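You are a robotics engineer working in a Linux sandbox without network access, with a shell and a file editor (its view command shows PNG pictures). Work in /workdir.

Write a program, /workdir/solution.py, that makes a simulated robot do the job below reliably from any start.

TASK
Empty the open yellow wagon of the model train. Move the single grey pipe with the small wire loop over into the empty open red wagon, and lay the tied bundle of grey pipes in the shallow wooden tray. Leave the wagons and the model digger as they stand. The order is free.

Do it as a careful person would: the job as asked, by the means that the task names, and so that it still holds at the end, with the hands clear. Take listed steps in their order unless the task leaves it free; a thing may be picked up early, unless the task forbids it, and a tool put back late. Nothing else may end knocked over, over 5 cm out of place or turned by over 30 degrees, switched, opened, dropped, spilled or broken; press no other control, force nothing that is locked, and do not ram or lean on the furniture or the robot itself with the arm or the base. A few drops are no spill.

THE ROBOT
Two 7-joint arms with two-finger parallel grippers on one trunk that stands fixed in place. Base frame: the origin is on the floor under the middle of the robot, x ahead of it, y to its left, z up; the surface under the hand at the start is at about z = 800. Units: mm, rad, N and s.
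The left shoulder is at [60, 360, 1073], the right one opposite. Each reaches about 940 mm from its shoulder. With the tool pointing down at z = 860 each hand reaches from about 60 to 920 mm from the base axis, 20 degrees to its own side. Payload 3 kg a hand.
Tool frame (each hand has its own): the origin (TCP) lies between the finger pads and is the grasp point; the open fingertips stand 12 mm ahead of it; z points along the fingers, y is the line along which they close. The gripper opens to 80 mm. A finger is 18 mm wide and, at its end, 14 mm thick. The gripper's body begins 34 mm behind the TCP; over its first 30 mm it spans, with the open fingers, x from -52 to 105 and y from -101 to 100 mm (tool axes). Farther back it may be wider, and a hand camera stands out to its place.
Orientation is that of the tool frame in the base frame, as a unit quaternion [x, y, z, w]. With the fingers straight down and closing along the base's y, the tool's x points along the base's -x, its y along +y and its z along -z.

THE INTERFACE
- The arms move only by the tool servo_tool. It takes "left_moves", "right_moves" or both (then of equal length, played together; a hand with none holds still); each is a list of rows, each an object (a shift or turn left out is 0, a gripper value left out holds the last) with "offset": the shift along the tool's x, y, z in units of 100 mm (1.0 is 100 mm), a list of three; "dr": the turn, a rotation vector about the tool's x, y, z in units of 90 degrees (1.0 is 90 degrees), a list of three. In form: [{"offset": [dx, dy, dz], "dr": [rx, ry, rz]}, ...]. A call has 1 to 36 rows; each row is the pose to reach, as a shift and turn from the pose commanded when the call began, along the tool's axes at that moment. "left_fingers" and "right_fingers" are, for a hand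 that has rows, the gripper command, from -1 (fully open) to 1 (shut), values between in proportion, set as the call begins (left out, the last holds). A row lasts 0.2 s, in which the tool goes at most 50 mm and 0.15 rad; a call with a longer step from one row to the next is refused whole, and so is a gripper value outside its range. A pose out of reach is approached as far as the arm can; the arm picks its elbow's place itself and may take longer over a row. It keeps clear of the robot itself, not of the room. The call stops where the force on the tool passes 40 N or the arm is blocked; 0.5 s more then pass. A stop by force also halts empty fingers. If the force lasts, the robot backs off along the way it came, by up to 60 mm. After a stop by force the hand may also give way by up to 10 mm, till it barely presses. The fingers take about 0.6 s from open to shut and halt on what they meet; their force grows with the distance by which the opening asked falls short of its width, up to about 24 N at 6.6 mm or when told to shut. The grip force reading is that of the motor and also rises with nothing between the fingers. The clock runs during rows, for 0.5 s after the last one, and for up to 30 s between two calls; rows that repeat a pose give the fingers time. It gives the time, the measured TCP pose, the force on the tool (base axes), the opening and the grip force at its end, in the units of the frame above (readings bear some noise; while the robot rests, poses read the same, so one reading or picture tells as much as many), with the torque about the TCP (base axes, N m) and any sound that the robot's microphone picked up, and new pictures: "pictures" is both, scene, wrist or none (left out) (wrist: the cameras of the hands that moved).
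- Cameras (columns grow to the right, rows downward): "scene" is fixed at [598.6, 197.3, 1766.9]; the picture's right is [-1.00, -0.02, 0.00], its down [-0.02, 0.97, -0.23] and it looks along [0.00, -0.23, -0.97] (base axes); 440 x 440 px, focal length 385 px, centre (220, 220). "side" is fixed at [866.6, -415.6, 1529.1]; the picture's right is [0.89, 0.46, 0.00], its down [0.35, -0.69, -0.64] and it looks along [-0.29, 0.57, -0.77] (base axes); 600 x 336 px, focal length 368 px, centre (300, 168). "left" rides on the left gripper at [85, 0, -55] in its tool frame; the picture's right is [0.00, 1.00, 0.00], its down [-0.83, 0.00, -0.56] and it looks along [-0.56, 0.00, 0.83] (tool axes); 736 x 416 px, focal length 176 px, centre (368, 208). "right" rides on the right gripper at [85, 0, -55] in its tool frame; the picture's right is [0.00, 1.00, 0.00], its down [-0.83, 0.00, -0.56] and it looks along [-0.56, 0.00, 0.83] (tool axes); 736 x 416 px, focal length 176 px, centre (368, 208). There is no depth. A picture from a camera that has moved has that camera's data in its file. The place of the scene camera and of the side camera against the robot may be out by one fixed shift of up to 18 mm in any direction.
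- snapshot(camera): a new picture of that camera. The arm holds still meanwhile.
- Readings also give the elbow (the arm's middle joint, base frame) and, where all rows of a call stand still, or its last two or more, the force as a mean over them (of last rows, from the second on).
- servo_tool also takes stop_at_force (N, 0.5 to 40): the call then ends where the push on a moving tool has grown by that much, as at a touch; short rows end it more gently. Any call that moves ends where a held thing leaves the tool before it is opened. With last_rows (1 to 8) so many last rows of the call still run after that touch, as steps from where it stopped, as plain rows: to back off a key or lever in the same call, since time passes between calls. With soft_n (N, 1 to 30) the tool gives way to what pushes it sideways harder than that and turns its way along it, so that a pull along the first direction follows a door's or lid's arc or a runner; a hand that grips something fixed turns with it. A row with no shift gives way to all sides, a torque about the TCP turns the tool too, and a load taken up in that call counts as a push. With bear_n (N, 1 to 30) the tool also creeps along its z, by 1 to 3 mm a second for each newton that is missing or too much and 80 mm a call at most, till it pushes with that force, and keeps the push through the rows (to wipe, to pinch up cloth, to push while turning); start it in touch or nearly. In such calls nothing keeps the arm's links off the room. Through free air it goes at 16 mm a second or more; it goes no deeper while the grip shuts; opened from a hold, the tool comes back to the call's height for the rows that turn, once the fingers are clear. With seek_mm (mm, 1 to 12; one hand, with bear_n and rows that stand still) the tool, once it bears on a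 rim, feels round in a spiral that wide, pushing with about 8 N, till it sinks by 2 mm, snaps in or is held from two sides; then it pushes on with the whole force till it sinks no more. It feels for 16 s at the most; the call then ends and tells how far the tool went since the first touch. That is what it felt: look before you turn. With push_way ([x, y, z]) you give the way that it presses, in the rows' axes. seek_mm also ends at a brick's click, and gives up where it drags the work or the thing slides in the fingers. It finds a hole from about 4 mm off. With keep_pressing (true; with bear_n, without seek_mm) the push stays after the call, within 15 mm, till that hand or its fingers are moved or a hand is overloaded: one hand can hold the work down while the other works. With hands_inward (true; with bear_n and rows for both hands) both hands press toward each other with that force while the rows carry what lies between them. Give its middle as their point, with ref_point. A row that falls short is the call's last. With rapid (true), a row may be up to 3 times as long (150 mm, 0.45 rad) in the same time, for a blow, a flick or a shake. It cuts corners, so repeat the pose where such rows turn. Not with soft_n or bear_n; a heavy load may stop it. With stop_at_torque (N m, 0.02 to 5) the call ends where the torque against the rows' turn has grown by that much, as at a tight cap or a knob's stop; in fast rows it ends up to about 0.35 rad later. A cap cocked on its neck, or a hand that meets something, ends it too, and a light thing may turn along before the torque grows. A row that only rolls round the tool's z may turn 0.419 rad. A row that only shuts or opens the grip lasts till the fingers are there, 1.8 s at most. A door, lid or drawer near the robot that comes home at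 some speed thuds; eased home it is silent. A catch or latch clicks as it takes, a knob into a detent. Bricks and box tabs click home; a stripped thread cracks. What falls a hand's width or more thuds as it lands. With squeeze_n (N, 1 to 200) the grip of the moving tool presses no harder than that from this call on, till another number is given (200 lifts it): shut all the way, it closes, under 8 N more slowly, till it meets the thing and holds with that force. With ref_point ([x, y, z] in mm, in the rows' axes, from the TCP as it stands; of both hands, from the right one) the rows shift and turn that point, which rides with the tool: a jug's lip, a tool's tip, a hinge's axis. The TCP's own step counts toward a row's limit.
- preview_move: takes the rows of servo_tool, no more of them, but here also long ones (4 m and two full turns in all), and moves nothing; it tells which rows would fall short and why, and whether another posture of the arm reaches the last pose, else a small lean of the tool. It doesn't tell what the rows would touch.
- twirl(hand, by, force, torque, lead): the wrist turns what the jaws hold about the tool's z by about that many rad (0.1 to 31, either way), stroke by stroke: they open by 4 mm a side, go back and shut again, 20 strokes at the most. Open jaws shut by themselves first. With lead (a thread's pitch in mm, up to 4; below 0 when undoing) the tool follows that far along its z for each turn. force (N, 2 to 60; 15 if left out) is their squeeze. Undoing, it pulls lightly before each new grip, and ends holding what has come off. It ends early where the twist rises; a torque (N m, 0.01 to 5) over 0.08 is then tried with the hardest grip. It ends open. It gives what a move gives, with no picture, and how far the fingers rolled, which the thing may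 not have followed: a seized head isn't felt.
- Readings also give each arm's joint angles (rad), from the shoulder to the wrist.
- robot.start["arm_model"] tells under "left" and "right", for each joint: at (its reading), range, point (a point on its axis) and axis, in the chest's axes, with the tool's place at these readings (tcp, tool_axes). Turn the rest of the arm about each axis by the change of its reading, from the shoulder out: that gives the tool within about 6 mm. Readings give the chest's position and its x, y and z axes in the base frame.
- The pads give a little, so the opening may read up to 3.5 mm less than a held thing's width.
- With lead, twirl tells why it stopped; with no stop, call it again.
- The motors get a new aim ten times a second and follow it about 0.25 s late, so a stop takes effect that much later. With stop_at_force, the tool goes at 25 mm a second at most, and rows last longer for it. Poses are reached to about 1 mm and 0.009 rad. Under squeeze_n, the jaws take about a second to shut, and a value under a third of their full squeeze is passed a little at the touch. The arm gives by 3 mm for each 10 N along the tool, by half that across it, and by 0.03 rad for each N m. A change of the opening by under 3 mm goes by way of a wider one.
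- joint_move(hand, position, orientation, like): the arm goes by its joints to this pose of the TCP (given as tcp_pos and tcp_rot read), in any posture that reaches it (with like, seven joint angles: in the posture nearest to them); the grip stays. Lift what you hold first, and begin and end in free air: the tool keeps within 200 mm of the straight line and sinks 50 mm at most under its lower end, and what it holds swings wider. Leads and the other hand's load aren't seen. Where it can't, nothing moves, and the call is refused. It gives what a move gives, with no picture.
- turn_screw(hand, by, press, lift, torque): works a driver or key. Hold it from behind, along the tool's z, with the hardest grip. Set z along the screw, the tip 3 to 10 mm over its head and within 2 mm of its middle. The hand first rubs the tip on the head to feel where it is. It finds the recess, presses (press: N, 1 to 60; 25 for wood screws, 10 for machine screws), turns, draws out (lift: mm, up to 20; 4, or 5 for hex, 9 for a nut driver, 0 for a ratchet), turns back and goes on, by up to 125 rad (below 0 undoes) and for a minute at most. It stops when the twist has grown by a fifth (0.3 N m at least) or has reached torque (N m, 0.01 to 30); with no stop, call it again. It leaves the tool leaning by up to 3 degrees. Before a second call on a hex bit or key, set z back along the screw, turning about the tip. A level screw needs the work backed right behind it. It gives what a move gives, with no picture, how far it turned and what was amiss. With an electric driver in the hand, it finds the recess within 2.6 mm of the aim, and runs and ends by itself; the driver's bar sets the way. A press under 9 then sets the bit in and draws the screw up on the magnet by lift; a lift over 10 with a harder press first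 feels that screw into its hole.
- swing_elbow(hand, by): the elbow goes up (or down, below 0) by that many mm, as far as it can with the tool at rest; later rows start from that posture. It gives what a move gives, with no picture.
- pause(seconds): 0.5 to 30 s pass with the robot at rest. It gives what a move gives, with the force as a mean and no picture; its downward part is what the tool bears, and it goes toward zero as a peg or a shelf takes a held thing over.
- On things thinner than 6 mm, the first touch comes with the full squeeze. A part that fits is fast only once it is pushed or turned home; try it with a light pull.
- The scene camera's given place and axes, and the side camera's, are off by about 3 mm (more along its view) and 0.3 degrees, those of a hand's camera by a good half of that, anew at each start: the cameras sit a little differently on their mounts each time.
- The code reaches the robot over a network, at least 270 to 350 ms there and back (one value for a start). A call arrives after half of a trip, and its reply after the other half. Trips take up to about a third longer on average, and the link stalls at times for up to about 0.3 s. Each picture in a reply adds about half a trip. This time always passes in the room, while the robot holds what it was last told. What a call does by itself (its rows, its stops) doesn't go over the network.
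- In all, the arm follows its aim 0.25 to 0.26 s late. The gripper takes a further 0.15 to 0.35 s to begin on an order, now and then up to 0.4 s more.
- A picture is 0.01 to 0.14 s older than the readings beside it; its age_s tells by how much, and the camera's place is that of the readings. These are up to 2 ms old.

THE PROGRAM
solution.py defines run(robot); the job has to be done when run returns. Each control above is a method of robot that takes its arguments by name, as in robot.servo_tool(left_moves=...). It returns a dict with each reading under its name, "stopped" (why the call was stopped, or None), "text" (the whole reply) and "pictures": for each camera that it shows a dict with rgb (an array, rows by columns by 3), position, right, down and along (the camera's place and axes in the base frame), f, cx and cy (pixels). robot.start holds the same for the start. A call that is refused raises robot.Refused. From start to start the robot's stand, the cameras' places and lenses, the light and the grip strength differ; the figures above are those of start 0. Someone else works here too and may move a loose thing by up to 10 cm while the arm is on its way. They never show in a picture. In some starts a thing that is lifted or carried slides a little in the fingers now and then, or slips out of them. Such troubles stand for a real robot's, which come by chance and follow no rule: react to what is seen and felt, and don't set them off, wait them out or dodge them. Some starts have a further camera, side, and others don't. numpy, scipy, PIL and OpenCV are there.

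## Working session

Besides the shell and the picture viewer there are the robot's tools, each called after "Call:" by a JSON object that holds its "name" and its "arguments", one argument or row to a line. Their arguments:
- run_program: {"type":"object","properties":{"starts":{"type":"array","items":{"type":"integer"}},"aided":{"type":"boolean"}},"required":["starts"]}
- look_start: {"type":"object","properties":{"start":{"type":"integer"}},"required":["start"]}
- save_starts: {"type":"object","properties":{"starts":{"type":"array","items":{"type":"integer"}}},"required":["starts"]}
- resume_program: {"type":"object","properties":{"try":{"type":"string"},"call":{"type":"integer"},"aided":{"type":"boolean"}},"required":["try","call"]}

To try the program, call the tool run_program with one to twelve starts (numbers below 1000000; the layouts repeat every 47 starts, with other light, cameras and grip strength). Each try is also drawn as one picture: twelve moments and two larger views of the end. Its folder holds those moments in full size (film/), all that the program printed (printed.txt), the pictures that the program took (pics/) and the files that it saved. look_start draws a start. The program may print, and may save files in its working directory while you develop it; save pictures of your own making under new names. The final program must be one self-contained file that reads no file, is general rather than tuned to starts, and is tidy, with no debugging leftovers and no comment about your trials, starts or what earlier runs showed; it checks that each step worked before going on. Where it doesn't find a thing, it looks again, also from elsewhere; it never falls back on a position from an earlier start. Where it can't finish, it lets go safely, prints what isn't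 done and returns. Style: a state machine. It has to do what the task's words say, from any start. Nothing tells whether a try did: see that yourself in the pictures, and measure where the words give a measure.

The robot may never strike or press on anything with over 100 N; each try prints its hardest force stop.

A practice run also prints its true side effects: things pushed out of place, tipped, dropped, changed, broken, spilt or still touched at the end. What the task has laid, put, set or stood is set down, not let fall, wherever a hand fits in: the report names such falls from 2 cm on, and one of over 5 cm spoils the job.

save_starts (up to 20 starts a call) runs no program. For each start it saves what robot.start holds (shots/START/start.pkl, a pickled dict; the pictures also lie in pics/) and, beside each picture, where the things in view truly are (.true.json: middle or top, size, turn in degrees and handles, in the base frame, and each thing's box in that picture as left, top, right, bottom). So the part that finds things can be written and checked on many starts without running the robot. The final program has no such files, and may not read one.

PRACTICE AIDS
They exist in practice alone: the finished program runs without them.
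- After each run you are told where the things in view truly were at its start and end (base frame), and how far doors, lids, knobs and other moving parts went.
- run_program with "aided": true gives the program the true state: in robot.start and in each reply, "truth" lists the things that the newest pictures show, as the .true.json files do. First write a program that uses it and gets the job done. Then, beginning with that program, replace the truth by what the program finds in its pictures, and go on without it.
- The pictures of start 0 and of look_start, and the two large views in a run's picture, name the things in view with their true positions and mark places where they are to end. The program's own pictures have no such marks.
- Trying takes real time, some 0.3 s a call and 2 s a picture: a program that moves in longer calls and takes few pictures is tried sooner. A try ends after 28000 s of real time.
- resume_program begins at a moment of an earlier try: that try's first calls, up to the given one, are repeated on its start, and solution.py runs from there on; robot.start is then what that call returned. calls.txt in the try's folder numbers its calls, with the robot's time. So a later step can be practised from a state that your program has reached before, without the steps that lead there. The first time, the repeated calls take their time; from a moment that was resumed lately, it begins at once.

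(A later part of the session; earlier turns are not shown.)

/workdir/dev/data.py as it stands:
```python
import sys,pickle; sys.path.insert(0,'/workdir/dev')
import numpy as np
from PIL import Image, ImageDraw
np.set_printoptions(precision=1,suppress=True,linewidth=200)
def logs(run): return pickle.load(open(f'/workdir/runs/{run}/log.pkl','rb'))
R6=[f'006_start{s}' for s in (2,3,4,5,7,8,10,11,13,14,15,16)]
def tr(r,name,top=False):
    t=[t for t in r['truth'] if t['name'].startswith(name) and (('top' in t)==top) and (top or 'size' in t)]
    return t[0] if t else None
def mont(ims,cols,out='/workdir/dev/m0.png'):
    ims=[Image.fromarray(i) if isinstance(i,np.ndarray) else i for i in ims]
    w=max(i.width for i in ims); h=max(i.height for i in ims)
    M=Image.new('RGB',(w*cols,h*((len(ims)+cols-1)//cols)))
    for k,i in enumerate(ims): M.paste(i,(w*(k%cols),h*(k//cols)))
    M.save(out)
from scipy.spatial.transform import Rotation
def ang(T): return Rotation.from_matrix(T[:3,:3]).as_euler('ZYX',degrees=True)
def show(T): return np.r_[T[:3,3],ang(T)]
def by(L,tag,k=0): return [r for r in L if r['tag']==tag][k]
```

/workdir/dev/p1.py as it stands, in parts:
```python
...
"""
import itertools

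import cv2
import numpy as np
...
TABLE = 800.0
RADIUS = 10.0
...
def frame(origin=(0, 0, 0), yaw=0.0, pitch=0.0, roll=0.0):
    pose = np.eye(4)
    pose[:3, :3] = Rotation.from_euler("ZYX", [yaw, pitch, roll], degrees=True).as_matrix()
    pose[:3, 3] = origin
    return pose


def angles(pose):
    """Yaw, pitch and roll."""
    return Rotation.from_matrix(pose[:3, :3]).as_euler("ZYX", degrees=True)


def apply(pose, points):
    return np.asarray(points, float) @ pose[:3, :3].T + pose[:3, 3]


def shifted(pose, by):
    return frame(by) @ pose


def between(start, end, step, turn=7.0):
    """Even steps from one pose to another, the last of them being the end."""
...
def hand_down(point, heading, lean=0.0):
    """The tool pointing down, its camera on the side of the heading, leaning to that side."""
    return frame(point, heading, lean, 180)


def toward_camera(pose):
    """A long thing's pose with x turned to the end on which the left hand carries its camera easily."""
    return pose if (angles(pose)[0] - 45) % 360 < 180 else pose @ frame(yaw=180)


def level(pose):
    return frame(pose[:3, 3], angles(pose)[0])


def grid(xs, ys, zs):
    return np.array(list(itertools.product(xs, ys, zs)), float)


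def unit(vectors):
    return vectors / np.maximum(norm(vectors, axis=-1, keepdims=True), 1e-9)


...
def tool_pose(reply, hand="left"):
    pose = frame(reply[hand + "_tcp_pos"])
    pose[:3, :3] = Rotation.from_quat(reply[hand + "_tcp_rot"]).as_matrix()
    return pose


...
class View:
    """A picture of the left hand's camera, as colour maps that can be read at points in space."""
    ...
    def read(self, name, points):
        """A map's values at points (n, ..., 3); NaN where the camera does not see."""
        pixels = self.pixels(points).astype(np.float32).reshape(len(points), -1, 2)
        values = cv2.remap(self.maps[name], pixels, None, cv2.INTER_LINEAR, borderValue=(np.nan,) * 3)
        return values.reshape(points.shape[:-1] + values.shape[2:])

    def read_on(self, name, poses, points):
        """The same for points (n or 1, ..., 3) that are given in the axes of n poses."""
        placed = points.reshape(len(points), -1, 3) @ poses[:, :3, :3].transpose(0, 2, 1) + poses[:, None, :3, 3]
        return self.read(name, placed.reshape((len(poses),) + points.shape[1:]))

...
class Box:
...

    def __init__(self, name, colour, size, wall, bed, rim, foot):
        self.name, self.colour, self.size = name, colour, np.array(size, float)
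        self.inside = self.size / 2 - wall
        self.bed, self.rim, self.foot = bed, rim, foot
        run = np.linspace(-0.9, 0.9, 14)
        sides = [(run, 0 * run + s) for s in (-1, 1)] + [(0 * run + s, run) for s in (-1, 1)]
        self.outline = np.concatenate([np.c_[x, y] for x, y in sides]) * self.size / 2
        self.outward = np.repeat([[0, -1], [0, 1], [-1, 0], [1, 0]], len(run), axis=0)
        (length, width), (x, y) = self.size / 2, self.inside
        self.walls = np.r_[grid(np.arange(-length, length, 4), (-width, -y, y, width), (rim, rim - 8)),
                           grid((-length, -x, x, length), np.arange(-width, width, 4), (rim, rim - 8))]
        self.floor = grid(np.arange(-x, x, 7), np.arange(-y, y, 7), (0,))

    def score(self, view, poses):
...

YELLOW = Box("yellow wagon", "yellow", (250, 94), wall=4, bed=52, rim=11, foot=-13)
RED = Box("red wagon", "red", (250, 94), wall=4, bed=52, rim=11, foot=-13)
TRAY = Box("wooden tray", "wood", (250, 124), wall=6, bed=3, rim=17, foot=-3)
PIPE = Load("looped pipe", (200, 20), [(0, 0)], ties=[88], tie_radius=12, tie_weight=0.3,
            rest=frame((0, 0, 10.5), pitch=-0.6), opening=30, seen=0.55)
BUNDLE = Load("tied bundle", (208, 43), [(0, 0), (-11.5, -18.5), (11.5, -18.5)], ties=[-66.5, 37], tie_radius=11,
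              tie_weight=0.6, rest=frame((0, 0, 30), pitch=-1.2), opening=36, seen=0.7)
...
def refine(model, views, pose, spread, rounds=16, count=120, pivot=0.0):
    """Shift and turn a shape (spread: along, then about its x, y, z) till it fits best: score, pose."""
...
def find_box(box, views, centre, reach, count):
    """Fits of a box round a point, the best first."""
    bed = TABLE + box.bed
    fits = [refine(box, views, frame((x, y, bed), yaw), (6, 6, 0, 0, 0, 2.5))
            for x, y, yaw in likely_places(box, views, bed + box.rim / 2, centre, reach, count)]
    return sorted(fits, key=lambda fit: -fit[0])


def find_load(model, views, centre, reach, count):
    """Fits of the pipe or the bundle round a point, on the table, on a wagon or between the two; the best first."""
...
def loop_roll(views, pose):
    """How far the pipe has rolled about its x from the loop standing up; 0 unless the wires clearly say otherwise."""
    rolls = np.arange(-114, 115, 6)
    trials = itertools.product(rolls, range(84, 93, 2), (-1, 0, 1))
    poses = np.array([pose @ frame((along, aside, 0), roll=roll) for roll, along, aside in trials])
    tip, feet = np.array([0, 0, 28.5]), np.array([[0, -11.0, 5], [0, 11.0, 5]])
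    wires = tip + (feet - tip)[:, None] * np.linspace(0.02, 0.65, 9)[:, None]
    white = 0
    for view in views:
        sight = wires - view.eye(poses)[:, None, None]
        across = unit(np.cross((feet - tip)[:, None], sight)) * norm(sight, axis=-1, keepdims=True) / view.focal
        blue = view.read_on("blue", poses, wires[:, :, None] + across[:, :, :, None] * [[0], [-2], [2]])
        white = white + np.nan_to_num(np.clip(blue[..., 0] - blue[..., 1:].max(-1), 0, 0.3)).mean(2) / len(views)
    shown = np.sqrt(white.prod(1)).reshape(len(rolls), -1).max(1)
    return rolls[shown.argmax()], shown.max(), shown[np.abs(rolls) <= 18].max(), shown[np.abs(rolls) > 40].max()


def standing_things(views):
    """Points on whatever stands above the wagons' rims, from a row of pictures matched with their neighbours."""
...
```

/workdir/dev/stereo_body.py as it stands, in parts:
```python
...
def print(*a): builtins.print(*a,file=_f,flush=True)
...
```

```bash
cd /workdir/dev && python - <<'EOF'
s=open('p1.py').read()
s=s.replace('''    return rolls[shown.argmax()], shown.max(), shown[np.abs(rolls) <= 18].max(), shown[np.abs(rolls) > 40].max()
''','''    clear = shown.max() > max(0.08, 1.4 * shown[np.abs(rolls) <= 18].max())
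    return rolls[shown.argmax()] if clear else 0


def sag(view, pose, along):
    """By how much the held pipe's far end hangs: the gleam on its top runs smoothly up to that end."""
    drops = np.arange(22, -5, -0.25)
    poses = np.array([pose @ frame((along, 0, 0), pitch=-drop) for drop in drops])
    top = np.array([[(-88 - along, y, np.sqrt(RADIUS ** 2 - y ** 2)) for y in np.linspace(-5, 5, 5)]])
    shade = np.log(view.read_on("rgb", poses, top))
    smooth = np.abs(shade[6:] + shade[:-6] - 2 * shade[3:-3]).mean((1, 2)) < 0.12
    return 0.0 if smooth.all() else max(drops[3 + smooth.argmin()] - 1, 0.0)
''')
s=s.replace('''        self.floor = grid(np.arange(-x, x, 7), np.arange(-y, y, 7), (0,))
''','')
s=s.replace("import itertools\n","import itertools\nfrom collections import namedtuple\n")
open('p1.py','w').write(s)
EOF
cat > p2.py <<'EOF'


# ---------------------------------------------------------------- planning

# The hand as boxes (low corner, high corner) in the tool frame, mirrored in y.
FINGER = np.array([[(-9, 0, -5), (9, 14, 12)], [(-10, 5, -20), (11, 21, -5)], [(-10, 10, -34), (11, 27, -20)]], float)
BODY = np.array([[(-32, -101, -103), (32, 101, -34)], [(-52, -16, -85), (-32, 16, -42)],
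                 [(32, -65, -95), (105, 65, -34)], [(-52, -90, -400), (52, 90, -103)]], float)
CORNERS = np.concatenate([grid(*part.T) for part in BODY])
TOO_TIGHT = 0.7
HOVER = 45.0
HEADROOM = 22.0

# along: where on the load; hold: the tool in the load's axes; way: the tool's poses from hovering to gripping;
# spot: where the load is to lie, in the axes of its goal.
Grasp = namedtuple("Grasp", "along hold way spot")


def gap(parts, points):
    """The least distance from some points to parts of the hand; below 0 inside."""
    points = np.c_[points[:, 0], np.abs(points[:, 1]), points[:, 2]]
    beyond = np.maximum(parts[:, None, 0] - points, points - parts[:, None, 1])
    return (norm(np.maximum(beyond, 0), axis=-1) + np.minimum(beyond.max(-1), 0)).min(initial=99)


def tightness(tool, opening, obstacles):
    """0 where the hand keeps its distance from all obstacles (points, for fingers, for body), 1 where it touches."""
    fingers, worst = FINGER + [0, opening / 2, 0], 0.0
    for points, finger_gap, body_gap in obstacles:
        near = apply(inv(tool), points[norm(points[:, :2] - tool[:2, 3], axis=1) < 200])
        worst = max(worst, 1 - gap(fingers, near) / finger_gap, 1 - gap(BODY, near) / body_gap)
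    return worst


def tip_depth(lean):
    """How far under the TCP the lowest edge of the fingertips is."""
    return 12 * np.cos(np.radians(lean)) + 9 * np.sin(np.radians(lean))


class Scene:
    """What is known of the table: the poses of boxes and loads, and points on everything else."""

    def __init__(self):
        self.poses, self.cloud = {}, np.empty((0, 3))
        self.height_error = {}

    def set_cloud(self, points):
        for wagon in (YELLOW, RED):
            local = apply(inv(self.poses[wagon]), points)
            points = points[(np.abs(local[:, :2]) > wagon.size / 2 + 12).any(1) | (local[:, 2] > 55)]
        self.cloud = np.r_[points, points - [0, 0, 14]]

    def walls(self):
        return np.concatenate([apply(self.poses[box], box.walls) for box in BOXES])

    def skin(self, load):
        return apply(self.poses[load], load.skins.reshape(-1, 3))

    def lies_in(self, load, box):
        """Whether the load lies on the box's bed and not on a rim."""
        local = inv(self.poses[box]) @ self.poses[load]
        spare = (box.inside - np.abs(apply(local, load.skins.reshape(-1, 3))[:, :2])).min()
        _, pitch, roll = angles(local) - angles(load.rest)
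        flat = abs(pitch) < (4 if spare > 5 else 2) and abs(roll) < 9
        return spare > -5 and flat and abs(local[2, 3] - load.rest[2, 3]) < 9

    def set_load(self, load, pose):
        """Note a measured load. In a box its height is known, which also tells the camera's error in height."""
        self.poses[load] = shifted(pose, (0, 0, -self.height_error.get(load, 0)))
        for box in BOXES:
            if self.lies_in(load, box):
                self.poses[load] = frame((*pose[:2, 3], TABLE + box.bed), angles(pose)[0]) @ load.rest
                self.height_error.setdefault(load, pose[2, 3] - self.poses[load][2, 3])

    def free_air(self):
        """Obstacles for moves that are to touch nothing."""
        low = [self.walls()] + [self.skin(load) for load in (PIPE, BUNDLE) if load in self.poses]
        return [(self.cloud, 28, 28), (np.concatenate(low), 20, 20)]

    def close_by(self, load, pose, wall_gap):
        """Obstacles for a hand at a load that lies at this pose."""
        lowest = apply(pose, load.skins.reshape(-1, 3))[:, 2].min()
        ground = apply(level(pose), grid(np.arange(-110, 190, 8), np.arange(-104, 105, 8), [lowest - pose[2, 3]]))
        under = apply(pose, load.skins[1:].reshape(-1, 3))
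        return [(self.cloud, 22, 22), (self.walls(), wall_gap, 12), (ground, 1.5, 8), (under, 1.5, 8)]


def clear_pose(scene, wish):
    """The nearest pose to the wished one, at its height, at which the open hand is clear."""
    shifts = grid(np.arange(0, 181, 15), np.arange(-150, 151, 15), [0])
    poses = [wish @ frame(shift) for shift in shifts[norm(shifts, axis=1).argsort()]]
    obstacles = scene.free_air()
    return next((pose for pose in poses if tightness(pose, 80, obstacles) == 0), None)


def plan_route(scene, start, end, opening):
    """Waypoints for the empty hand: straight if there is room, else round by the side or from above."""
    shifts = [(0, 0, 60), (-100, 0, 0), (-200, 0, 40), start[:3, 0] * 90 + (0, 0, 50), end[:3, 0] * 90 + (0, 0, 50)]
    routes = [[end]] + [[shifted(pose, by) for pose in corners] + [end]
                        for by in shifts for corners in ([start], [end], [start, end])]
    obstacles = scene.free_air()

    def cost(route):
        poses = [pose for leg in zip([start] + route, route) for pose in between(*leg, 15)]
        return len(poses) + 60 * sum(tightness(pose, opening, obstacles) ** 2 for pose in poses)

    return min(routes, key=cost)


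def plan_grasp(scene, load, goal, avoid):
    """The plainest grip on the top pipe that leaves the hand room both where the load lies and at its goal.

    A pipe that lies too near a wall for a finger is first pushed off it, with the fingertips just over the rim.
    """
    pose, bed = toward_camera(scene.poses[load]), toward_camera(scene.poses[goal])
    here = scene.close_by(load, pose, 3.5)
    rest = frame((0, 0, load.rest[2, 3]))
    there = scene.close_by(load, bed @ rest, 6)
    spots = [frame((along, aside, 0)) @ rest for along in (0, 6, 11) for aside in (0, -6, 6)]

    def holds():
        for along, lean, roll, depth in itertools.product((0, 20, -20, 40, -40, 60, 70, 78), (0, 6, 12),
                                                          (0, -6, 6, -12, 12, -18, 18), (6, 7.5)):
            awkward = abs(along) / (40 if load.round else 15) + lean / 40 + abs(roll) / 6 + (depth - 6)
            awkward += 2 * sum(abs(along - other) < 15 for other in avoid)
            yield awkward, along, lean, depth, frame(roll=roll) @ hand_down((along, 0, depth), 0, lean)

    def laying(hold, spot):
        tight = max(tightness(shifted(bed @ spot @ hold, (0, 0, rise)), load.opening, there) for rise in (0, 30))
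        return tight, norm(spot[:2, 3]) / 40

    def taking(hold, rise, push):
        grip = pose @ frame((0, push, 0)) @ hold
        way = [pose @ frame((0, 0, height)) @ hold for height in (HOVER, rise + 8)]
        if push:
            play = np.sign(push) * (load.opening / 2 - RADIUS - 1)
            way += [pose @ frame((0, aside, rise)) @ hold for aside in (0, push + play)]
        checked = [shifted(tool, (0, 0, 2)) for tool in way] + [grip]
        return max(tightness(tool, load.opening, here) for tool in checked), abs(push) / 20, way + [grip]

    def cost(option):
        return np.inf if option[0] > TOO_TIGHT else 20 * option[0] ** 2 + option[1]

    least, best = np.inf, None
    for awkward, along, lean, depth, hold in sorted(holds(), key=lambda option: option[0]):
        if awkward + cost(laying(hold, spots[-3])) >= least + 3:
            continue
        lay = min((laying(hold, spot) + (spot,) for spot in spots), key=cost)
        if awkward + cost(lay) >= least:
            continue
        rise = YELLOW.rim + 1.6 + tip_depth(lean) - RADIUS - depth
        take = min((taking(hold, rise, push) for push in (range(-28, 29, 4) if load.round else [0])), key=cost)
        if awkward + cost(lay) + cost(take) < least:
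            least, best = awkward + cost(lay) + cost(take), Grasp(along, hold, take[2], lay[2])
    return best


def plan_carry(scene, load, start, spot, grasp):
    """The load's poses from where it is to above its spot, each with the height of what lies under it.

    It stays low, so that it cannot fall far, and comes in from the camera's side. A load that is held
    off its middle rides with its far end raised.
    """
    tilt = frame(pitch=4 * grasp.along / 70)
    ahead = np.clip(apply(inv(spot), start[:3, 3])[0], 0, 150)
    walls, routes = scene.walls(), []
    for aside in (0, -30, 30, -90, 90):
        corners = [start, level(start) @ tilt, spot @ frame((ahead, aside, 0)) @ tilt, spot]
        poses = [start] + [pose for leg in zip(corners, corners[1:]) for pose in between(*leg, 22)]
        below = [walls[(np.abs(apply(inv(level(pose)), walls)[:, :2]) < load.size / 2 + 25).all(1), 2] for pose in poses]
        grounds = [heights.max(initial=TABLE + TRAY.bed + TRAY.rim) for heights in below]
        route = [(pose, max(grounds[max(k - 1, 0):k + 2])) for k, pose in enumerate(poses)]
        tools = [carrying_pose(load, pose, ground, grasp.hold) for pose, ground in route]
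        tight = sum(tightness(tool, 20, [(scene.cloud, 22, 22)]) ** 2 for tool in tools)
        routes.append((abs(aside) / 30 + 20 * tight, route))
    return min(routes, key=lambda option: option[0])[1]


def carrying_pose(load, pose, ground, hold):
    """The tool's pose that keeps the load and the hand just clear over the ground."""
    lowest = np.r_[apply(pose, load.skins.reshape(-1, 3)), apply(pose @ hold, CORNERS)][:, 2].min()
    return shifted(pose @ hold, (0, 0, ground + HEADROOM - lowest))


# ---------------------------------------------------------------- the arm

class Trouble(Exception):
    """A step did not go as planned."""


class Arm:
    def __init__(self, robot):
        self.robot, self.reply, self.calibration = robot, robot.start, None

    @property
    def pose(self):
        return tool_pose(self.reply)

    @property
    def opening(self):
        return self.reply["left_opening"]

    @property
    def holding(self):
        return 14 < self.opening < 26 and self.reply["left_finger_force"] > 3

    def move(self, way, step=40.0, opening=None, wait=1, hand="left", **options):
        """Go through some poses; False if the move was cut short."""
        poses = [pose for leg in zip([tool_pose(self.reply, hand)] + way, way) for pose in between(*leg, step)]
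        poses = np.array(poses + poses[-1:] * wait)
        if opening is not None:
            options[hand + "_fingers"] = 1 - opening / 40
        for first in range(0, len(poses), 36):
            options[hand + "_moves"] = [
                {"offset": (move[:3, 3] / 100).tolist(),
                 "dr": (Rotation.from_matrix(move[:3, :3]).as_rotvec(degrees=True) / 90).tolist()}
                for move in inv(tool_pose(self.reply, hand)) @ poses[first:first + 36]]
            self.reply = self.robot.servo_tool(**options)
            if self.reply["stopped"]:
                return False
        return True

    def go(self, way, hand="left", **options):
        """The same, for moves that have to arrive."""
        done = self.move(way, hand=hand, **options)
        if not done or norm(tool_pose(self.reply, hand)[:3, 3] - way[-1][:3, 3]) > 12:
            raise Trouble(f"the {hand} hand did not get where it was sent")

    def set_opening(self, opening):
        self.move([self.pose], opening=opening, wait=4)

    def look(self):
        self.reply = self.robot.snapshot(camera="left")
        view = View(self.reply, self.calibration)
        self.calibration = view.calibration
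        return view


# ---------------------------------------------------------------- the job

HIGH = TABLE + 300
STATIONS = [(450, 150), (450, -50), (520, 350), (400, -200), (350, 300)]
MOST_TROUBLES = 10
MOST_GRASPS = 7


class Job:
    """The state machine: each state is a method that returns the next one, or None at the end."""

    def __init__(self, robot):
        self.robot, self.arm, self.scene = robot, Arm(robot), Scene()
        self.goals = {BUNDLE: TRAY, PIPE: RED}
        self.open = list(self.goals)
        self.grasps = dict.fromkeys(self.goals, 0)
        self.troubles = self.surveys = self.rollings = 0
        self.load = self.goal = self.grasp = self.hold = None
        self.guesses, self.avoid, self.route = [], [], []
        self.searches = self.looks = 0

    def run(self):
        state = self.park
        while state:
            try:
                state = state()
            except (Trouble, self.robot.Refused) as trouble:
                print(f"Trouble: {trouble}.")
                self.troubles += 1
                state = self.recover if self.troubles <= MOST_TROUBLES + 2 else None
        for load in self.open:
            print(f"Not done: the {load.name} is not known to lie in the {self.goals[load].name}.")

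    def travel(self, end, opening=80):
        self.arm.go(plan_route(self.scene, self.arm.pose, end, max(opening, self.arm.opening)), opening=opening)

    def look_from_station(self, number):
        station = hand_down((*STATIONS[number % len(STATIONS)], HIGH), 180)
        if len(self.scene.cloud):
            self.travel(station)
        else:
            self.arm.go([shifted(self.arm.pose, (0, 0, max(HIGH - self.arm.pose[2, 3], 0))), station], opening=80)
        return self.arm.look()

    def inspect(self, pose):
        """Two close views of a place; the boxes there are measured anew."""
        views = []
        wishes = [hand_down(apply(level(toward_camera(pose)), (0, aside, 135)), angles(toward_camera(pose))[0])
                  for aside in (38, -38)]
        for wish in sorted(wishes, key=lambda wish: norm(wish[:3, 3] - self.arm.pose[:3, 3])):
            clear = clear_pose(self.scene, wish)
            if clear is None:
                raise Trouble("there is no room to look")
            self.travel(clear)
            views.append(self.arm.look())
        for box in BOXES:
            if norm(self.scene.poses[box][:2, 3] - pose[:2, 3]) < 200:
                self.track(box, views, gain=0)
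        return views

    def track(self, box, views, gain):
        """Fit a box again round its last place; True if it was found somewhere else."""
        known = self.scene.poses[box]
        score, pose = refine(box, views, known, (3, 2, 0, 0, 0, 0.7))
        other_score, other = find_box(box, views, known[:3, 3], 130, 2)[0]
        moved = other_score > max(score + 0.1, 0.25)
        if moved or (score > 0.25 and not gain):
            self.scene.poses[box] = other if moved else pose
        return norm(self.scene.poses[box][:2, 3] - known[:2, 3]) > 10

    def fits(self, views, centre, reach, count):
        """Fits of the present load, the best first; a pipe of the bundle is not taken for the single one."""
        fits = find_load(self.load, views, centre, reach, count)
        if self.load is PIPE:
            bundle = inv(self.scene.poses[BUNDLE])
            fits = [fit for fit in fits if (np.abs(apply(bundle, fit[1][:3, 3])[:2]) > (110, 28)).any()]
        return fits

    def park(self):
        """Take the right hand out of the way."""
        aside = tool_pose(self.arm.reply, "right")[1, 3]
        self.arm.go([hand_down((400, y, HIGH), 180) for y in (aside, -480)], hand="right")
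        return self.survey

    def survey(self):
        """Find the wagons and the tray, from as many stations as it takes."""
        views = []
        for number in range(len(STATIONS)):
            views.append(self.look_from_station(number + self.surveys))
            for box in BOXES:
                score, pose = find_box(box, views[-1:], views[-1].tool[:3, 3] + (100, -50, 0), 480, 4)[0]
                if box not in self.scene.poses and score > box.seen:
                    self.scene.poses[box] = pose
            if all(box in self.scene.poses for box in BOXES):
                return self.scan
        print("Not found:", ", ".join(box.name for box in BOXES if box not in self.scene.poses))
        return None

    def scan(self):
        """Pass along the train and measure what stands round it and hangs over it."""
        red, yellow = self.scene.poses[RED][:3, 3], self.scene.poses[YELLOW][:3, 3]
        back = unit(np.cross((0, 0, 1), yellow - red))
        back *= -np.sign(back @ red)
        heading, views = np.degrees(np.arctan2(back[1], back[0])), []
        for point in np.linspace(red, yellow, 7) + back * (190 + 15 * (self.surveys % 2)) + (0, 0, 208):
            self.travel(hand_down(point, heading, 25))
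            views.append(self.arm.look())
        self.surveys += 1
        self.scene.set_cloud(standing_things(views))
        return self.choose

    def choose(self):
        """Take up the first load that is not known to be in place."""
        if not self.open:
            return self.withdraw
        self.load, self.goal = self.open[0], self.goals[self.open[0]]
        if not self.grasps[self.load]:
            self.inspect(self.scene.poses[self.goal])
        self.guesses = [self.scene.poses.get(self.load, self.scene.poses[YELLOW])]
        self.searches = self.looks = 0
        return self.locate

    def locate(self):
        """Measure the load from close by and decide what it needs."""
        if not self.guesses:
            return self.search
        load, scene, guess = self.load, self.scene, self.guesses.pop(0)
        views = self.inspect(guess)
        fits = self.fits(views, guess[:3, 3], 140, 2)
        if not fits or fits[0][0] < load.seen:
            return self.locate
        scene.set_load(load, fits[0][1])
        self.looks += 1
        off = inv(toward_camera(guess)) @ toward_camera(scene.poses[load])
        if self.looks < 3 and (norm(off[:2, 3]) > 45 or abs(angles(off)[0]) > 20):
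            self.guesses.insert(0, scene.poses[load])
            return self.locate
        if not scene.lies_in(load, self.goal):
            return self.approach
        self.roll = loop_roll(views, fits[0][1]) if load.round else 0
        if abs(self.roll) > 50 and self.rollings < 3:
            return self.stand_loop_up
        self.open.remove(load)
        return self.choose

    def search(self):
        """Look for the load from afar and note the likeliest places."""
        if self.searches >= len(STATIONS):
            print(f"Not found: {self.load.name}")
            return self.withdraw
        views = [self.look_from_station(self.searches + k) for k in (0, 1)]
        self.searches += 1
        centre = np.mean([self.scene.poses[box][:3, 3] for box in BOXES], axis=0)
        for _, pose in self.fits(views, centre, 420, 4):
            if len(self.guesses) < 2 and all(norm(pose[:2, 3] - other[:2, 3]) > 80 for other in self.guesses):
                self.guesses.append(pose)
        return self.locate

    def approach(self):
        """Hover over the load and see that it still lies as measured."""
        if self.grasps[self.load] >= MOST_GRASPS:
            return self.withdraw
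        self.grasps[self.load] += 1
        self.open += [load for load in self.goals if load not in self.open]
        self.grasp = plan_grasp(self.scene, self.load, self.goal, self.avoid)
        if self.grasp is None:
            print(f"No room for the hand at the {self.load.name}.")
            return self.scan if self.surveys < 3 else self.withdraw
        self.travel(self.grasp.way[0], self.load.opening)
        return self.grip if self.unmoved() else self.choose

    def unmoved(self):
        known = self.scene.poses[self.load]
        score, pose = refine(self.load, [self.arm.look()], known, (6, 4, 0, 0, 0, 1.5))
        return score > 0.8 * self.load.seen and (np.abs(apply(inv(known), pose[:3, 3])[:2]) < (10, 3)).all()

    def grip(self):
        """Sink round the pipe, feeling for anything in the way, and shut the fingers."""
        arrived = all(self.arm.move([pose], step=10, stop_at_force=3) for pose in self.grasp.way[1:])
        if arrived or norm(self.arm.pose[:3, 3] - self.grasp.way[-1][:3, 3]) < 3:
            self.arm.set_opening(0)
        if not self.arm.holding:
            self.avoid.append(self.grasp.along)
            raise Trouble(f"the fingers did not get round the {self.load.name}")
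        self.avoid, self.hold = [], self.grasp.hold
        self.plan_way()
        return self.carry

    def plan_way(self):
        spot = toward_camera(self.scene.poses[self.goal]) @ self.grasp.spot
        self.route = plan_carry(self.scene, self.load, self.arm.pose @ inv(self.hold), spot, self.grasp)

    def carry(self):
        """Carry the load a short leg, then check that it is still held and how it hangs."""
        tools = [carrying_pose(self.load, pose, ground, self.hold) for pose, ground in self.route[:3]]
        lifting = tools[0][2, 3] - self.arm.pose[2, 3] > 20
        tools = tools[:1] if lifting else tools
        del self.route[:len(tools)]
        done = self.arm.move(tools, step=8 if lifting else 25)
        view = self.arm.look()
        self.scene.poses[self.load] = held = self.arm.pose @ inv(self.grasp.hold)
        if not self.arm.holding:
            raise Trouble(f"the {self.load.name} slipped out of the fingers")
        if not done:
            raise Trouble(f"the hand was stopped while it carried the {self.load.name}")
        if self.load.round:
            pivot = frame((self.grasp.along, 0, 0))
            self.hold = pivot @ frame(pitch=sag(view, held, self.grasp.along)) @ inv(pivot) @ self.grasp.hold
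        if not self.route and self.track(self.goal, [view], gain=1):
            self.plan_way()
        return self.carry if self.route else self.lower

    def lower(self):
        """Set the load down by touch."""
        down = toward_camera(self.scene.poses[self.goal]) @ self.grasp.spot @ self.grasp.hold
        if self.arm.move([shifted(down, (0, 0, 14))], step=10, stop_at_force=2.5):
            self.arm.move([shifted(down, (0, 0, -14))], step=2.5, stop_at_force=2.5)
        self.scene.poses[self.load] = self.arm.pose @ inv(self.grasp.hold)
        self.let_go()
        return self.choose

    def let_go(self):
        self.arm.set_opening(PIPE.opening)
        self.arm.move([self.arm.pose @ frame((0, 0, -35))], step=12)

    def stand_loop_up(self):
        """Roll the pipe under the shut fingertips till its loop points up again."""
        self.rollings += 1
        self.grasp = plan_grasp(self.scene, PIPE, RED, [])
        pose = self.scene.poses[PIPE]
        way = pose[:3, 1] * RADIUS * np.radians(self.roll)
        if self.grasp is None or abs(apply(inv(self.scene.poses[RED]), pose[:3, 3] + way)[1]) > RED.inside[1] - 14:
            return self.approach
        lean = angles(self.grasp.hold)[1]
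        touch = toward_camera(pose) @ hand_down((self.grasp.along, 0, RADIUS + tip_depth(lean)), 0, lean)
        touch = shifted(touch, -way / 2)
        self.travel(shifted(touch, (0, 0, HOVER - 15)), 0)
        self.arm.move([shifted(touch, (0, 0, 6))], step=10, stop_at_force=2)
        if not self.arm.move([shifted(touch, (0, 0, -5))], step=1.5, stop_at_force=1.5):
            self.arm.move([shifted(self.arm.pose, 2 * way)], step=2, bear_n=4, push_way=(-self.arm.pose[2, :3]).tolist())
        self.arm.go([self.arm.pose @ frame((0, 0, -25))], step=10)
        return self.choose

    def recover(self):
        """Put down whatever is held, free the hand, and begin again with a fresh look."""
        if self.arm.holding:
            self.arm.move([shifted(self.arm.pose, (0, 0, TABLE - self.arm.pose[2, 3]))], step=5, stop_at_force=2.5)
        if self.arm.opening > 14:
            self.let_go()
        else:
            self.arm.move([self.arm.pose @ frame((0, 0, -25))], step=12)
        if self.troubles >= MOST_TROUBLES:
            return self.withdraw
        return self.choose if self.surveys else self.park

    def withdraw(self):
        """End with the hand clear of everything."""
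        if self.surveys:
            self.travel(hand_down((*STATIONS[0], HIGH), 180))


def run(robot):
    Job(robot).run()
EOF
python - <<'EOF'
s=open('/workdir/dev/p1.py').read()
s=s.replace("def __init__(self, name, colour, size, wall, bed, rim, foot):","def __init__(self, name, colour, size, wall, bed, rim, foot, seen):")
s=s.replace("self.bed, self.rim, self.foot = bed, rim, foot","self.bed, self.rim, self.foot, self.seen = bed, rim, foot, seen")
s=s.replace('"yellow", (250, 94), wall=4, bed=52, rim=11, foot=-13)','"yellow", (250, 94), wall=4, bed=52, rim=11, foot=-13, seen=0.32)')
s=s.replace('"red", (250, 94), wall=4, bed=52, rim=11, foot=-13)','"red", (250, 94), wall=4, bed=52, rim=11, foot=-13, seen=0.4)')
s=s.replace("wall=6, bed=3, rim=17, foot=-3)","wall=6, bed=3, rim=17, foot=-3, seen=0.45)\nBOXES = (YELLOW, RED, TRAY)")
open('/workdir/dev/p1.py','w').write(s)
EOF
cat p1.py p2.py > sol.py
cat > t12.py <<'EOF'
from data import *
from sol import *
import time
L=logs('011_start0'); cal=View(L[0]).calibration; V=[View(r,cal) for r in L]
print([r['tag'] for r in L])
sc=Scene()
sc.poses={YELLOW:frame((744,228,852),90),RED:frame((744,-76,852),90),TRAY:frame((500,-100,803),90)}
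t=time.time(); c=standing_things(V[2:]); sc.set_cloud(c); print(len(c),len(sc.cloud),time.time()-t)
pickle.dump(sc.cloud,open('cloud0.pkl','wb'))
sc.set_load(BUNDLE,frame((727,233,883),-90,-1)); sc.set_load(PIPE,frame((762.5,245,861),-90,-.5))
for load,goal in ((BUNDLE,TRAY),(PIPE,RED)):
    t=time.time(); g=plan_grasp(sc,load,goal,[]); print(load.name,time.time()-t,g.along,show(g.hold),show(g.spot))
    for w in g.way: print('  ',show(w))
    t=time.time(); R=plan_carry(sc,load,g.way[-1]@inv(g.hold),toward_camera(sc.poses[goal])@g.spot,g); print(time.time()-t)
    for p,gr in R: print('   c',show(carrying_pose(load,p,gr,g.hold)),gr)
t=time.time(); P=[clear_pose(sc,hand_down((744+a,-66,997),90)) for a in (-38,38)]; print([show(p) for p in P],time.time()-t)
t=time.time(); print([show(p) for p in plan_route(sc,P[0],P[1],80)],time.time()-t)
t=time.time(); print([show(p) for p in plan_route(sc,hand_down((738,15,902),90,12),P[0],80)],time.time()-t)
EOF
python t12.py
```

```text
['S0', 'S1', 'T0', 'T1', 'T2', 'T3', 'T4', 'T5', 'T6']
3294 5206 7.538603067398071
tied bundle 3.048900842666626 0 [  0.    0.6   6.    0.    0.  174. ] [ 0.  0. 30.  0.  0.  0.]
   [726.4 234.1 933.   90.    1.2 174. ]
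   [726.4 233.5 904.6  90.    1.2 174. ]
   [726.4 233.1 888.   90.    1.2 174. ]
0.07371854782104492
   c [726.4 233.1 921.6  90.    1.2 174. ] 863.0
   c [726.4 233.  919.5  90.   -0.  174. ] 863.0
   c [710.2 219.9 919.5  90.    0.  174. ] 863.0
   c [693.9 206.9 919.5  90.    0.  174. ] 863.0
   c [677.7 193.8 919.5  90.    0.  174. ] 863.0
   c [661.5 180.7 919.5  90.    0.  174. ] 863.0
   c [645.3 167.6 919.5  90.    0.  174. ] 863.0
   c [629.1 154.6 876.5  90.    0.  174. ] 820.0
   c [612.9 141.5 876.5  90.    0.  174. ] 820.0
   c [596.7 128.4 876.5  90.    0.  174. ] 820.0
   c [580.4 115.4 876.5  90.   -0.  174. ] 820.0
   c [564.2 102.3 876.5  90.    0.  174. ] 820.0
   c [548.   89.2 876.5  90.    0.  174. ] 820.0
   c [531.8  76.1 876.5  90.    0.  174. ] 820.0
   c [515.6  63.1 876.5  90.    0.  174. ] 820.0
   c [499.4  50.  876.5  90.    0.  174. ] 820.0
   c [499.4  28.6 876.5  90.    0.  174. ] 820.0
   c [499.4   7.1 876.5  90.    0.  174. ] 820.0
   c [499.4 -14.3 876.5  90.    0.  174. ] 820.0
   c [499.4 -35.7 876.5  90.    0.  174. ] 820.0
   c [499.4 -57.1 876.5  90.    0.  174. ] 820.0
   c [499.4 -78.6 876.5  90.    0.  174. ] 820.0
   c [ 499.4 -100.   876.5   90.     0.   174. ] 820.0
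looped pipe 2.5187718868255615 78 [ 78.    0.8   7.5  -1.3  11.9 173.9] [11.   6.  10.5  0.   0.   0. ]
   [761.7 323.5 914.1  88.7  12.5 173.9]
   [761.7 323.2 885.8  88.7  12.5 173.9]
   [761.7 323.2 877.9  88.7  12.5 173.9]
   [749.7 323.2 877.9  88.7  12.5 173.9]
   [753.7 323.1 869.1  88.7  12.5 173.9]
0.1419370174407959
   c [753.7 323.1 902.7  88.7  12.5 173.9] 863.0
   c [753.7 323.3 904.1  88.7  16.4 173.8] 863.0
   c [751.7 303.3 904.1  88.7  16.4 173.8] 863.0
   c [749.6 283.3 904.1  88.7  16.4 173.8] 863.0
   c [747.5 263.3 904.1  88.7  16.4 173.8] 863.0
   c [745.5 243.3 904.1  88.7  16.4 173.8] 863.0
   c [743.4 223.3 904.1  88.7  16.4 173.8] 863.0
   c [741.3 203.3 904.1  88.7  16.4 173.8] 863.0
   c [739.3 183.3 904.1  88.7  16.4 173.8] 863.0
   c [737.2 163.3 904.1  88.7  16.4 173.8] 863.0
   c [737.2 141.9 903.9  88.7  15.8 173.8] 863.0
   c [737.2 120.4 903.7  88.7  15.1 173.8] 863.0
   c [737.2  99.  903.4  88.7  14.5 173.8] 863.0
   c [737.2  77.5 903.2  88.7  13.8 173.8] 863.0
   c [737.2  56.  902.9  88.7  13.2 173.8] 863.0
   c [737.2  34.5 902.7  88.7  12.6 173.9] 863.0
   c [737.2  13.  902.5  88.7  11.9 173.9] 863.0
[array([706.,   9., 997.,  90.,   0., 180.]), array([737.,   9., 997.,  90.,   0., 180.])] 0.25648975372314453
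[array([737.,   9., 997.,  90.,   0., 180.])] 0.5962972640991211
[array([738., 105., 952.,  90.,  12., 180.]), array([706.,   9., 997.,  90.,   0., 180.])] 0.7192318439483643
```

```bash
cd /workdir/dev && cat > t13.py <<'EOF'
from data import *
from sol import *
sc=Scene()
sc.poses={YELLOW:frame((744,228,852),90),RED:frame((744,-76,852),90),TRAY:frame((500,-100,803),90)}
sc.cloud=pickle.load(open('cloud0.pkl','rb'))
sc.set_load(BUNDLE,frame((727,233,883),-90,-1)); sc.set_load(PIPE,frame((762.5,245,861),-90,-.5))
def rep(name,tool,o,obs):
    out=name
    for pts,_,_ in obs:
        near=apply(inv(tool),pts); out+=' | %.1f %.1f'%(gap(FINGER+[0,o/2,0],near),gap(BODY,near))
    pts=obs[0][0]; near=apply(inv(tool),pts); d=[gap(BODY,p[None]) for p in near]; print(out,pts[np.argmin(d)])
rep('bundle',hand_down((727,233,888),90),36,sc.close_by(BUNDLE,sc.poses[BUNDLE],3))
for y in (305,315,323):
  for x in (762,749): rep(f'pipe {x} {y}',hand_down((x,y,878 if x>760 else 868),90,12),30,sc.close_by(PIPE,sc.poses[PIPE],3))
for y in (-4,5,13):
  for z in (868,898): rep(f'lay {y} {z}',hand_down((738,y,z),90,12),30,sc.close_by(PIPE,frame((738,-65,862.5),90),3))
EOF
python t13.py
```

```text
bundle | 44.7 13.2 | 13.0 59.0 | 24.7 70.7 | 4.0 47.9 [836. 268. 912.]
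pipe 762 305 | 19.2 8.7 | 1.4 38.7 | 13.5 49.6 | 99.0 99.0 [868. 312. 904.]
pipe 749 305 | 27.8 0.8 | 8.1 28.9 | 3.8 39.8 | 99.0 99.0 [840. 280. 908.]
pipe 762 315 | 23.5 9.8 | 1.8 40.8 | 13.0 51.7 | 99.0 99.0 [872. 300. 912.]
pipe 749 315 | 31.9 10.8 | 7.9 31.0 | 3.4 41.9 | 99.0 99.0 [840. 280. 908.]
pipe 762 323 | 29.1 10.6 | 1.8 42.4 | 13.0 53.3 | 99.0 99.0 [872. 300. 912.]
pipe 749 323 | 36.9 18.0 | 7.9 32.7 | 3.4 43.5 | 99.0 99.0 [868. 312. 904.]
lay -4 868 | 48.5 2.6 | 7.7 16.5 | 2.1 26.9 | 99.0 99.0 [760. -36. 980.]
lay -4 898 | 30.5 2.0 | 22.8 46.4 | 31.9 56.9 | 99.0 99.0 [756. -44. 954.]
lay 5 868 | 54.4 6.7 | 7.9 16.4 | 2.3 27.0 | 99.0 99.0 [760. -32. 958.]
lay 5 898 | 39.3 6.0 | 22.8 46.4 | 32.0 57.0 | 99.0 99.0 [760. -32. 972.]
lay 13 868 | 60.3 12.3 | 7.9 16.4 | 2.3 27.0 | 99.0 99.0 [760. -32. 958.]
lay 13 898 | 47.1 7.5 | 22.8 46.4 | 32.0 57.0 | 99.0 99.0 [760. -32. 958.]
```

```bash
cd /workdir/dev && python - <<'EOF'
s=open('p2.py').read()
s=s.replace("return [(self.cloud, 22, 22), (self.walls(), wall_gap, 12)","return [(self.cloud, 14, 14), (self.walls(), wall_gap, 12)")
s=s.replace("for aside in (0, -6, 6)]","for aside in (0, -8, 8)]")
s=s.replace("60, 70, 78), (0, 6, 12),","60, 70, 78), (0, 7, 14),")
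s=s.replace("abs(roll) / 6 + (depth - 6)","abs(roll) / 2 + 2 * (depth - 6)")
s=s.replace("shifts[norm(shifts, axis=1).argsort()]","shifts[norm(shifts * (1.5, 1, 1), axis=1).argsort()]")
s=s.replace("tightness(tool, 20, [(scene.cloud, 22, 22)])","tightness(tool, 20, [(scene.cloud, 14, 14)])")
s=s.replace('''        if awkward + cost(laying(hold, spots[-3])) >= least + 3:
            continue
''','''        if awkward >= least:
            break
''')
open('p2.py','w').write(s)
EOF
cat p1.py p2.py > sol.py
sed -i 's/^t=time.time(); c=standing_things.*/sc.cloud=pickle.load(open("cloud0.pkl","rb"))/; /^pickle.dump/d; /for p,gr in R/d' t12.py; python t12.py
cat > wrap.py <<'EOF'


# ================================================================ DEV WRAPPER
import builtins, pickle, time as _time, traceback
_out = open('out.txt', 'w')
def log(*a): builtins.print(*a, file=_out, flush=True)
def print(*a): builtins.print(*a); log('PRINT', *a)
np.set_printoptions(precision=1, suppress=True, linewidth=200)
def _show(T): return np.r_[T[:3, 3], angles(T)]
LOG, STATE, K = [], ['-'], {}
class Spy:
    def __init__(s, robot): s.r = robot; s.start = robot.start; s.Refused = robot.Refused; s.n = 0
    def note(s, r, what):
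        s.n += 1
        log(f"  {s.n} {what} t{r['time']} {_show(tool_pose(r))} o{r['left_opening']} g{r['left_finger_force']} F{r['left_ft_force']}", (r['stopped'] or '')[:110])
        for t in r.get('truth') or []:
            if 'size' in t and 'centre' in t:
                n = t['name']
                if n in K and (norm(np.array(K[n]['centre']) - t['centre']) > 1.5 or abs(K[n]['tilt'] - t['tilt']) > 1) or (n not in K and ('pipe' in n or n.endswith('wagon'))):
                    log('      TRUTH', n, t['centre'], t['yaw'], t['tilt'])
                K[n] = t
        return r
    def servo_tool(s, **k): return s.note(s.r.servo_tool(**k), 'move' + ('G' if 'stop_at_force' in k else ''))
    def snapshot(s, **k):
        r = s.note(s.r.snapshot(**k), 'look'); r['tag'] = STATE[0]; r['n'] = s.n; LOG.append(r); return r
def _traced(name):
    f = getattr(Job, name)
    def g(self, *a):
        STATE[0] = name; log(name.upper(), self.load.name if self.load else ''); t = _time.process_time()
        r = f(self, *a)
        if name in ('survey', 'choose', 'locate', 'lower'): log('   KNOWN', *[f'{k.name[:3]}{_show(v)[[0,1,3] if k in BOXES else slice(6)]}' for k, v in self.scene.poses.items()])
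        if name == 'approach' and self.grasp: log('   GRASP', _show(self.grasp.hold), 'spot', self.grasp.spot[:2, 3], 'way', *[w[:3, 3] for w in self.grasp.way])
        if name == 'scan': log('   CLOUD', len(self.scene.cloud)); np.save('cloud.npy', self.scene.cloud)
        return r
    setattr(Job, name, g)
for _n in 'park survey scan choose locate search approach grip carry lower stand_loop_up recover withdraw'.split(): _traced(_n)
def _logged(name, fmt):
    f = globals()[name]
    def g(*a, **k):
        r = f(*a, **k); log('   ', name, fmt(r, a)); return r
    globals()[name] = g
_logged('find_load', lambda r, a: [(round(s, 2), _show(p)) for s, p in r[:1]] + [round(s, 2) for s, p in r[1:]])
_logged('find_box', lambda r, a: (a[0].colour, _show(r[0][1])[[0, 1, 3]], [round(float(s), 2) for s, p in r]))
_logged('sag', lambda r, a: r)
_logged('loop_roll', lambda r, a: r)
def run(robot):
    try:
        job = Job(Spy(robot))
        if 'prelude' in globals(): prelude(job)
        job.run()
    except Exception:
        log(traceback.format_exc()); raise
    finally:
        pickle.dump(LOG, open('log.pkl', 'wb'))
EOF
cat > mk.sh <<'EOF'
#!/bin/bash
cd /workdir/dev; cat p1.py p2.py > sol.py
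if [ "$1" = final ]; then cp sol.py ../solution.py; else cat sol.py wrap.py $1 > ../solution.py; fi
EOF
chmod +x mk.sh; ./mk.sh
```

```text
['S0', 'S1', 'T0', 'T1', 'T2', 'T3', 'T4', 'T5', 'T6']
tied bundle 0.13639283180236816 0 [  0.   0.   6.   0.   0. 180.] [ 0.  0. 30.  0.  0.  0.]
   [727.  234.1 933.   90.    1.2 180. ]
   [727.  233.5 904.6  90.    1.2 180. ]
   [727.  233.1 888.   90.    1.2 180. ]
0.10983800888061523
looped pipe 5.483459949493408 78 [ 78.   0.   6.   0.  14. 180.] [11.   8.  10.5  0.   0.   0. ]
   [ 762.5  323.5  912.7   90.    14.6 -180. ]
   [ 762.5  323.3  886.1   90.    14.6 -180. ]
   [ 762.5  323.2  878.1   90.    14.6 -180. ]
   [ 750.5  323.2  878.1   90.    14.6 -180. ]
   [ 754.5  323.1  867.7   90.    14.6 -180. ]
0.1577157974243164
[array([631., -66., 997.,  90.,   0., 180.]), array([737.,   9., 997.,  90.,   0., 180.])] 0.29547810554504395
[array([637.,   9., 997.,  90.,   0., 180.]), array([737.,   9., 997.,  90.,   0., 180.])] 0.6685080528259277
[array([638.,  15., 902.,  90.,  12., 180.]), array([531., -66., 997.,  90.,   0., 180.]), array([631., -66., 997.,  90.,   0., 180.])] 0.7224750518798828
```

```bash
cd /workdir/dev && python - <<'EOF'
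s=open('p2.py').read()
s=s.replace("here = scene.close_by(load, pose, 3.5)","here = scene.close_by(load, pose)")
s=s.replace("there = scene.close_by(load, bed @ rest, 6)","there = scene.close_by(load, bed @ rest)")
s=s.replace("def close_by(self, load, pose, wall_gap):","def close_by(self, load, pose):").replace("(self.walls(), wall_gap, 12)","(self.walls(), 6, 12)")
s=s.replace("checked = [shifted(tool, (0, 0, 2)) for tool in way]","checked = [shifted(tool, (0, 0, 4.5)) for tool in way]")
s=s.replace("self.arm.move([self.arm.pose @ frame((0, 0, -35))], step=12)","self.arm.move([self.arm.pose @ frame((0, 0, -55))], step=12)")
open('p2.py','w').write(s)
EOF
./mk.sh; python t12.py | sed -n 7,13p
```

```text
looped pipe 4.462182998657227 78 [ 78.   0.   6.   0.  14. 180.] [11.   8.  10.5  0.   0.   0. ]
   [ 762.5  323.5  912.7   90.    14.6 -180. ]
   [ 762.5  323.3  886.1   90.    14.6 -180. ]
   [ 762.5  323.2  878.1   90.    14.6 -180. ]
   [ 746.5  323.2  878.1   90.    14.6 -180. ]
   [ 750.5  323.1  867.7   90.    14.6 -180. ]
0.13961458206176758
```

Call:
{"name": "run_program", "arguments": {
  "starts": [2],
  "aided": true
}}

```text
start 2: the program crashed; ended at 8 s after 3 calls; force stops 0; side effects: none; picture: runs/012_start2/film.png
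truly, at the start (base frame, mm): pipe with the small wire loop middle [663.0, 245.0, 871.0], turned -90.0 degrees; red wagon bed top [644.0, -76.0, 852.0], turned -90.0 degrees; tied bundle of pipes middle [627.0, 233.0, 872.0], turned -90.0 degrees; pipe tray top [400.0, -100.0, 803.0], turned -90.0 degrees; servo push rod middle [700.0, -82.0, 1043.0], turned to 0.0 degrees (shut 0.0, open 80.0); servo horn middle [721.0, -86.0, 1061.0], turned to -0.0 degrees (shut 0.0, open 80.0); digger stick middle [721.0, -73.0, 1053.0], turned to -0.0 degrees (shut 0.0, open 28.0); bucket rocker middle [682.0, -63.0, 1019.0], turned to -0.0 degrees (shut 0.0, open 80.0); bucket link middle [670.0, -60.0, 1012.0], turned to 0.0 degrees (shut 0.0, open 80.0); digger coupler middle [677.0, -61.0, 996.0], turned to -0.0 degrees (shut 0.0, open 22.0); lifting hook middle [658.0, -57.0, 983.0], turned to -0.0 degrees (shut 0.0, open 70.0); brown digger bucket middle [681.0, -63.0, 969.0], turned -117.0 degrees; digger boom middle [767.0, -84.0, 991.0], turned to 20.0 degrees (shut 0.0, open 24.0); red wagon coupling loop middle [644.0, -221.0, 833.0], turned to -0.0 degrees (shut 0.0, open 50.0); red wagon first wheelset middle [644.0, -191.0, 823.0], turned to 0.0 degrees (shut 0.0, open 360.0); red wagon second wheelset middle [644.0, -138.0, 823.0], turned to 0.0 degrees (shut 0.0, open 360.0)
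truly, at the end (base frame, mm): pipe with the small wire loop middle [663.0, 245.0, 871.0], turned -90.0 degrees; red wagon bed top [644.0, -76.0, 852.0], turned -90.0 degrees; tied bundle of pipes middle [627.0, 233.0, 872.0], turned -90.0 degrees; pipe tray top [400.0, -100.0, 803.0], turned -90.0 degrees; bucket link middle [670.0, -60.0, 1012.0], turned to 0.0 degrees (shut 0.0, open 80.0); bucket rocker middle [682.0, -63.0, 1019.0], turned to -0.0 degrees (shut 0.0, open 80.0); digger coupler middle [677.0, -61.0, 996.0], turned to -0.0 degrees (shut 0.0, open 22.0); yellow wagon middle [644.0, 228.0, 840.0], turned -90.0 degrees; brown digger bucket middle [681.0, -63.0, 969.0], turned -117.0 degrees; yellow wagon first wheelset middle [644.0, 112.0, 823.0], turned to -0.0 degrees (shut 0.0, open 360.0); servo push rod middle [700.0, -82.0, 1043.0], turned to 0.0 degrees (shut 0.0, open 80.0); digger stick middle [721.0, -73.0, 1053.0], turned to -0.0 degrees (shut 0.0, open 28.0); red wagon fourth wheelset middle [644.0, 38.0, 823.0], turned to 0.0 degrees (shut 0.0, open 360.0); green locomotive middle [644.0, -619.0, 871.0], turned -90.0 degrees; green locomotive first wheelset middle [644.0, -578.0, 823.0], turned to -0.0 degrees (shut 0.0, open 360.0); yellow wagon fourth wheelset middle [644.0, 341.0, 823.0], turned to -0.0 degrees (shut 0.0, open 360.0)
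truly, parts that move: servo push rod turns from 0 (shut) to 80 (open) degrees: 0 at the start, 0 to 0 on the way, 0 at the end; servo horn turns from 0 (shut) to 80 (open) degrees: -0 at the start, -0 to -0 on the way, -0 at the end; digger stick turns from 0 (shut) to 28 (open) degrees: -0 at the start, -0 to -0 on the way, -0 at the end; bucket rocker turns from 0 (shut) to 80 (open) degrees: -0 at the start, -0 to -0 on the way, -0 at the end; bucket link turns from 0 (shut) to 80 (open) degrees: 0 at the start, 0 to 0 on the way, 0 at the end; digger coupler turns from 0 (shut) to 22 (open) degrees: -0 at the start, -0 to -0 on the way, -0 at the end; lifting hook turns from 0 (shut) to 70 (open) degrees: -0 at the start, -0 to -0 on the way, -0 at the end; digger boom turns from 0 (shut) to 24 (open) degrees: 20 at the start, 20 to 20 on the way, 20 at the end
Traceback (most recent call last):
  File "solution.py", line 946, in run
    job.run()
    ~~~~~~~^^
  File "solution.py", line 659, in run
    state = state()
  File "solution.py", line 926, in g
    r = f(self, *a)
  File "solution.py", line 722, in survey
    views.append(self.look_from_station(number + self.surveys))
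                 ~~~~~~~~~~~~~~~~~~~~~~^^^^^^^^^^^^^^^^^^^^^^^
  File "solution.py", line 676, in look_from_station
    return self.arm.look()
           ~~~~~~~~~~~~~^^
  File "solution.py", line 628, in look
    self.reply = self.robot.snapshot(camera="left")
                 ~~~~~~~~~~~~~~~~~~~^^^^^^^^^^^^^^^
  File "solution.py", line 921, in snapshot
    r = s.note(s.r.snapshot(**k), 'look'); r['tag'] = STATE[0]; r['n'] = s.n; LOG.append(r); return r
  File "solution.py", line 911, in note
    log(f"  {s.n} {what} t{r['time']} {_show(tool_pose(r))} o{r['left_opening']} g{r['left_finger_force']} F{r['left_ft_force']}", (r['stopped'] or '')[:110])
                           ~^^^^^^^^
KeyError: 'time'
```

```bash
cd /workdir/dev && python - <<'EOF'
s=open('p2.py').read()
s=s.replace('''        self.reply = self.robot.snapshot(camera="left")
''','''        self.move([self.pose], wait=0, pictures="wrist")
''')
open('p2.py','w').write(s)
s=open('wrap.py').read()
s=s.replace('''    def servo_tool(s, **k): return s.note(s.r.servo_tool(**k), 'move' + ('G' if 'stop_at_force' in k else ''))
    def snapshot(s, **k):
        r = s.note(s.r.snapshot(**k), 'look'); r['tag'] = STATE[0]; r['n'] = s.n; LOG.append(r); return r
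''','''    def servo_tool(s, **k):
        r = s.note(s.r.servo_tool(**k), 'look' if 'pictures' in k else 'move' + ('G' if 'stop_at_force' in k else ''))
        if 'pictures' in k: r['tag'] = STATE[0]; r['n'] = s.n; LOG.append(r)
        return r
''')
open('wrap.py','w').write(s)
EOF
./mk.sh
```

```text
(no output)
```

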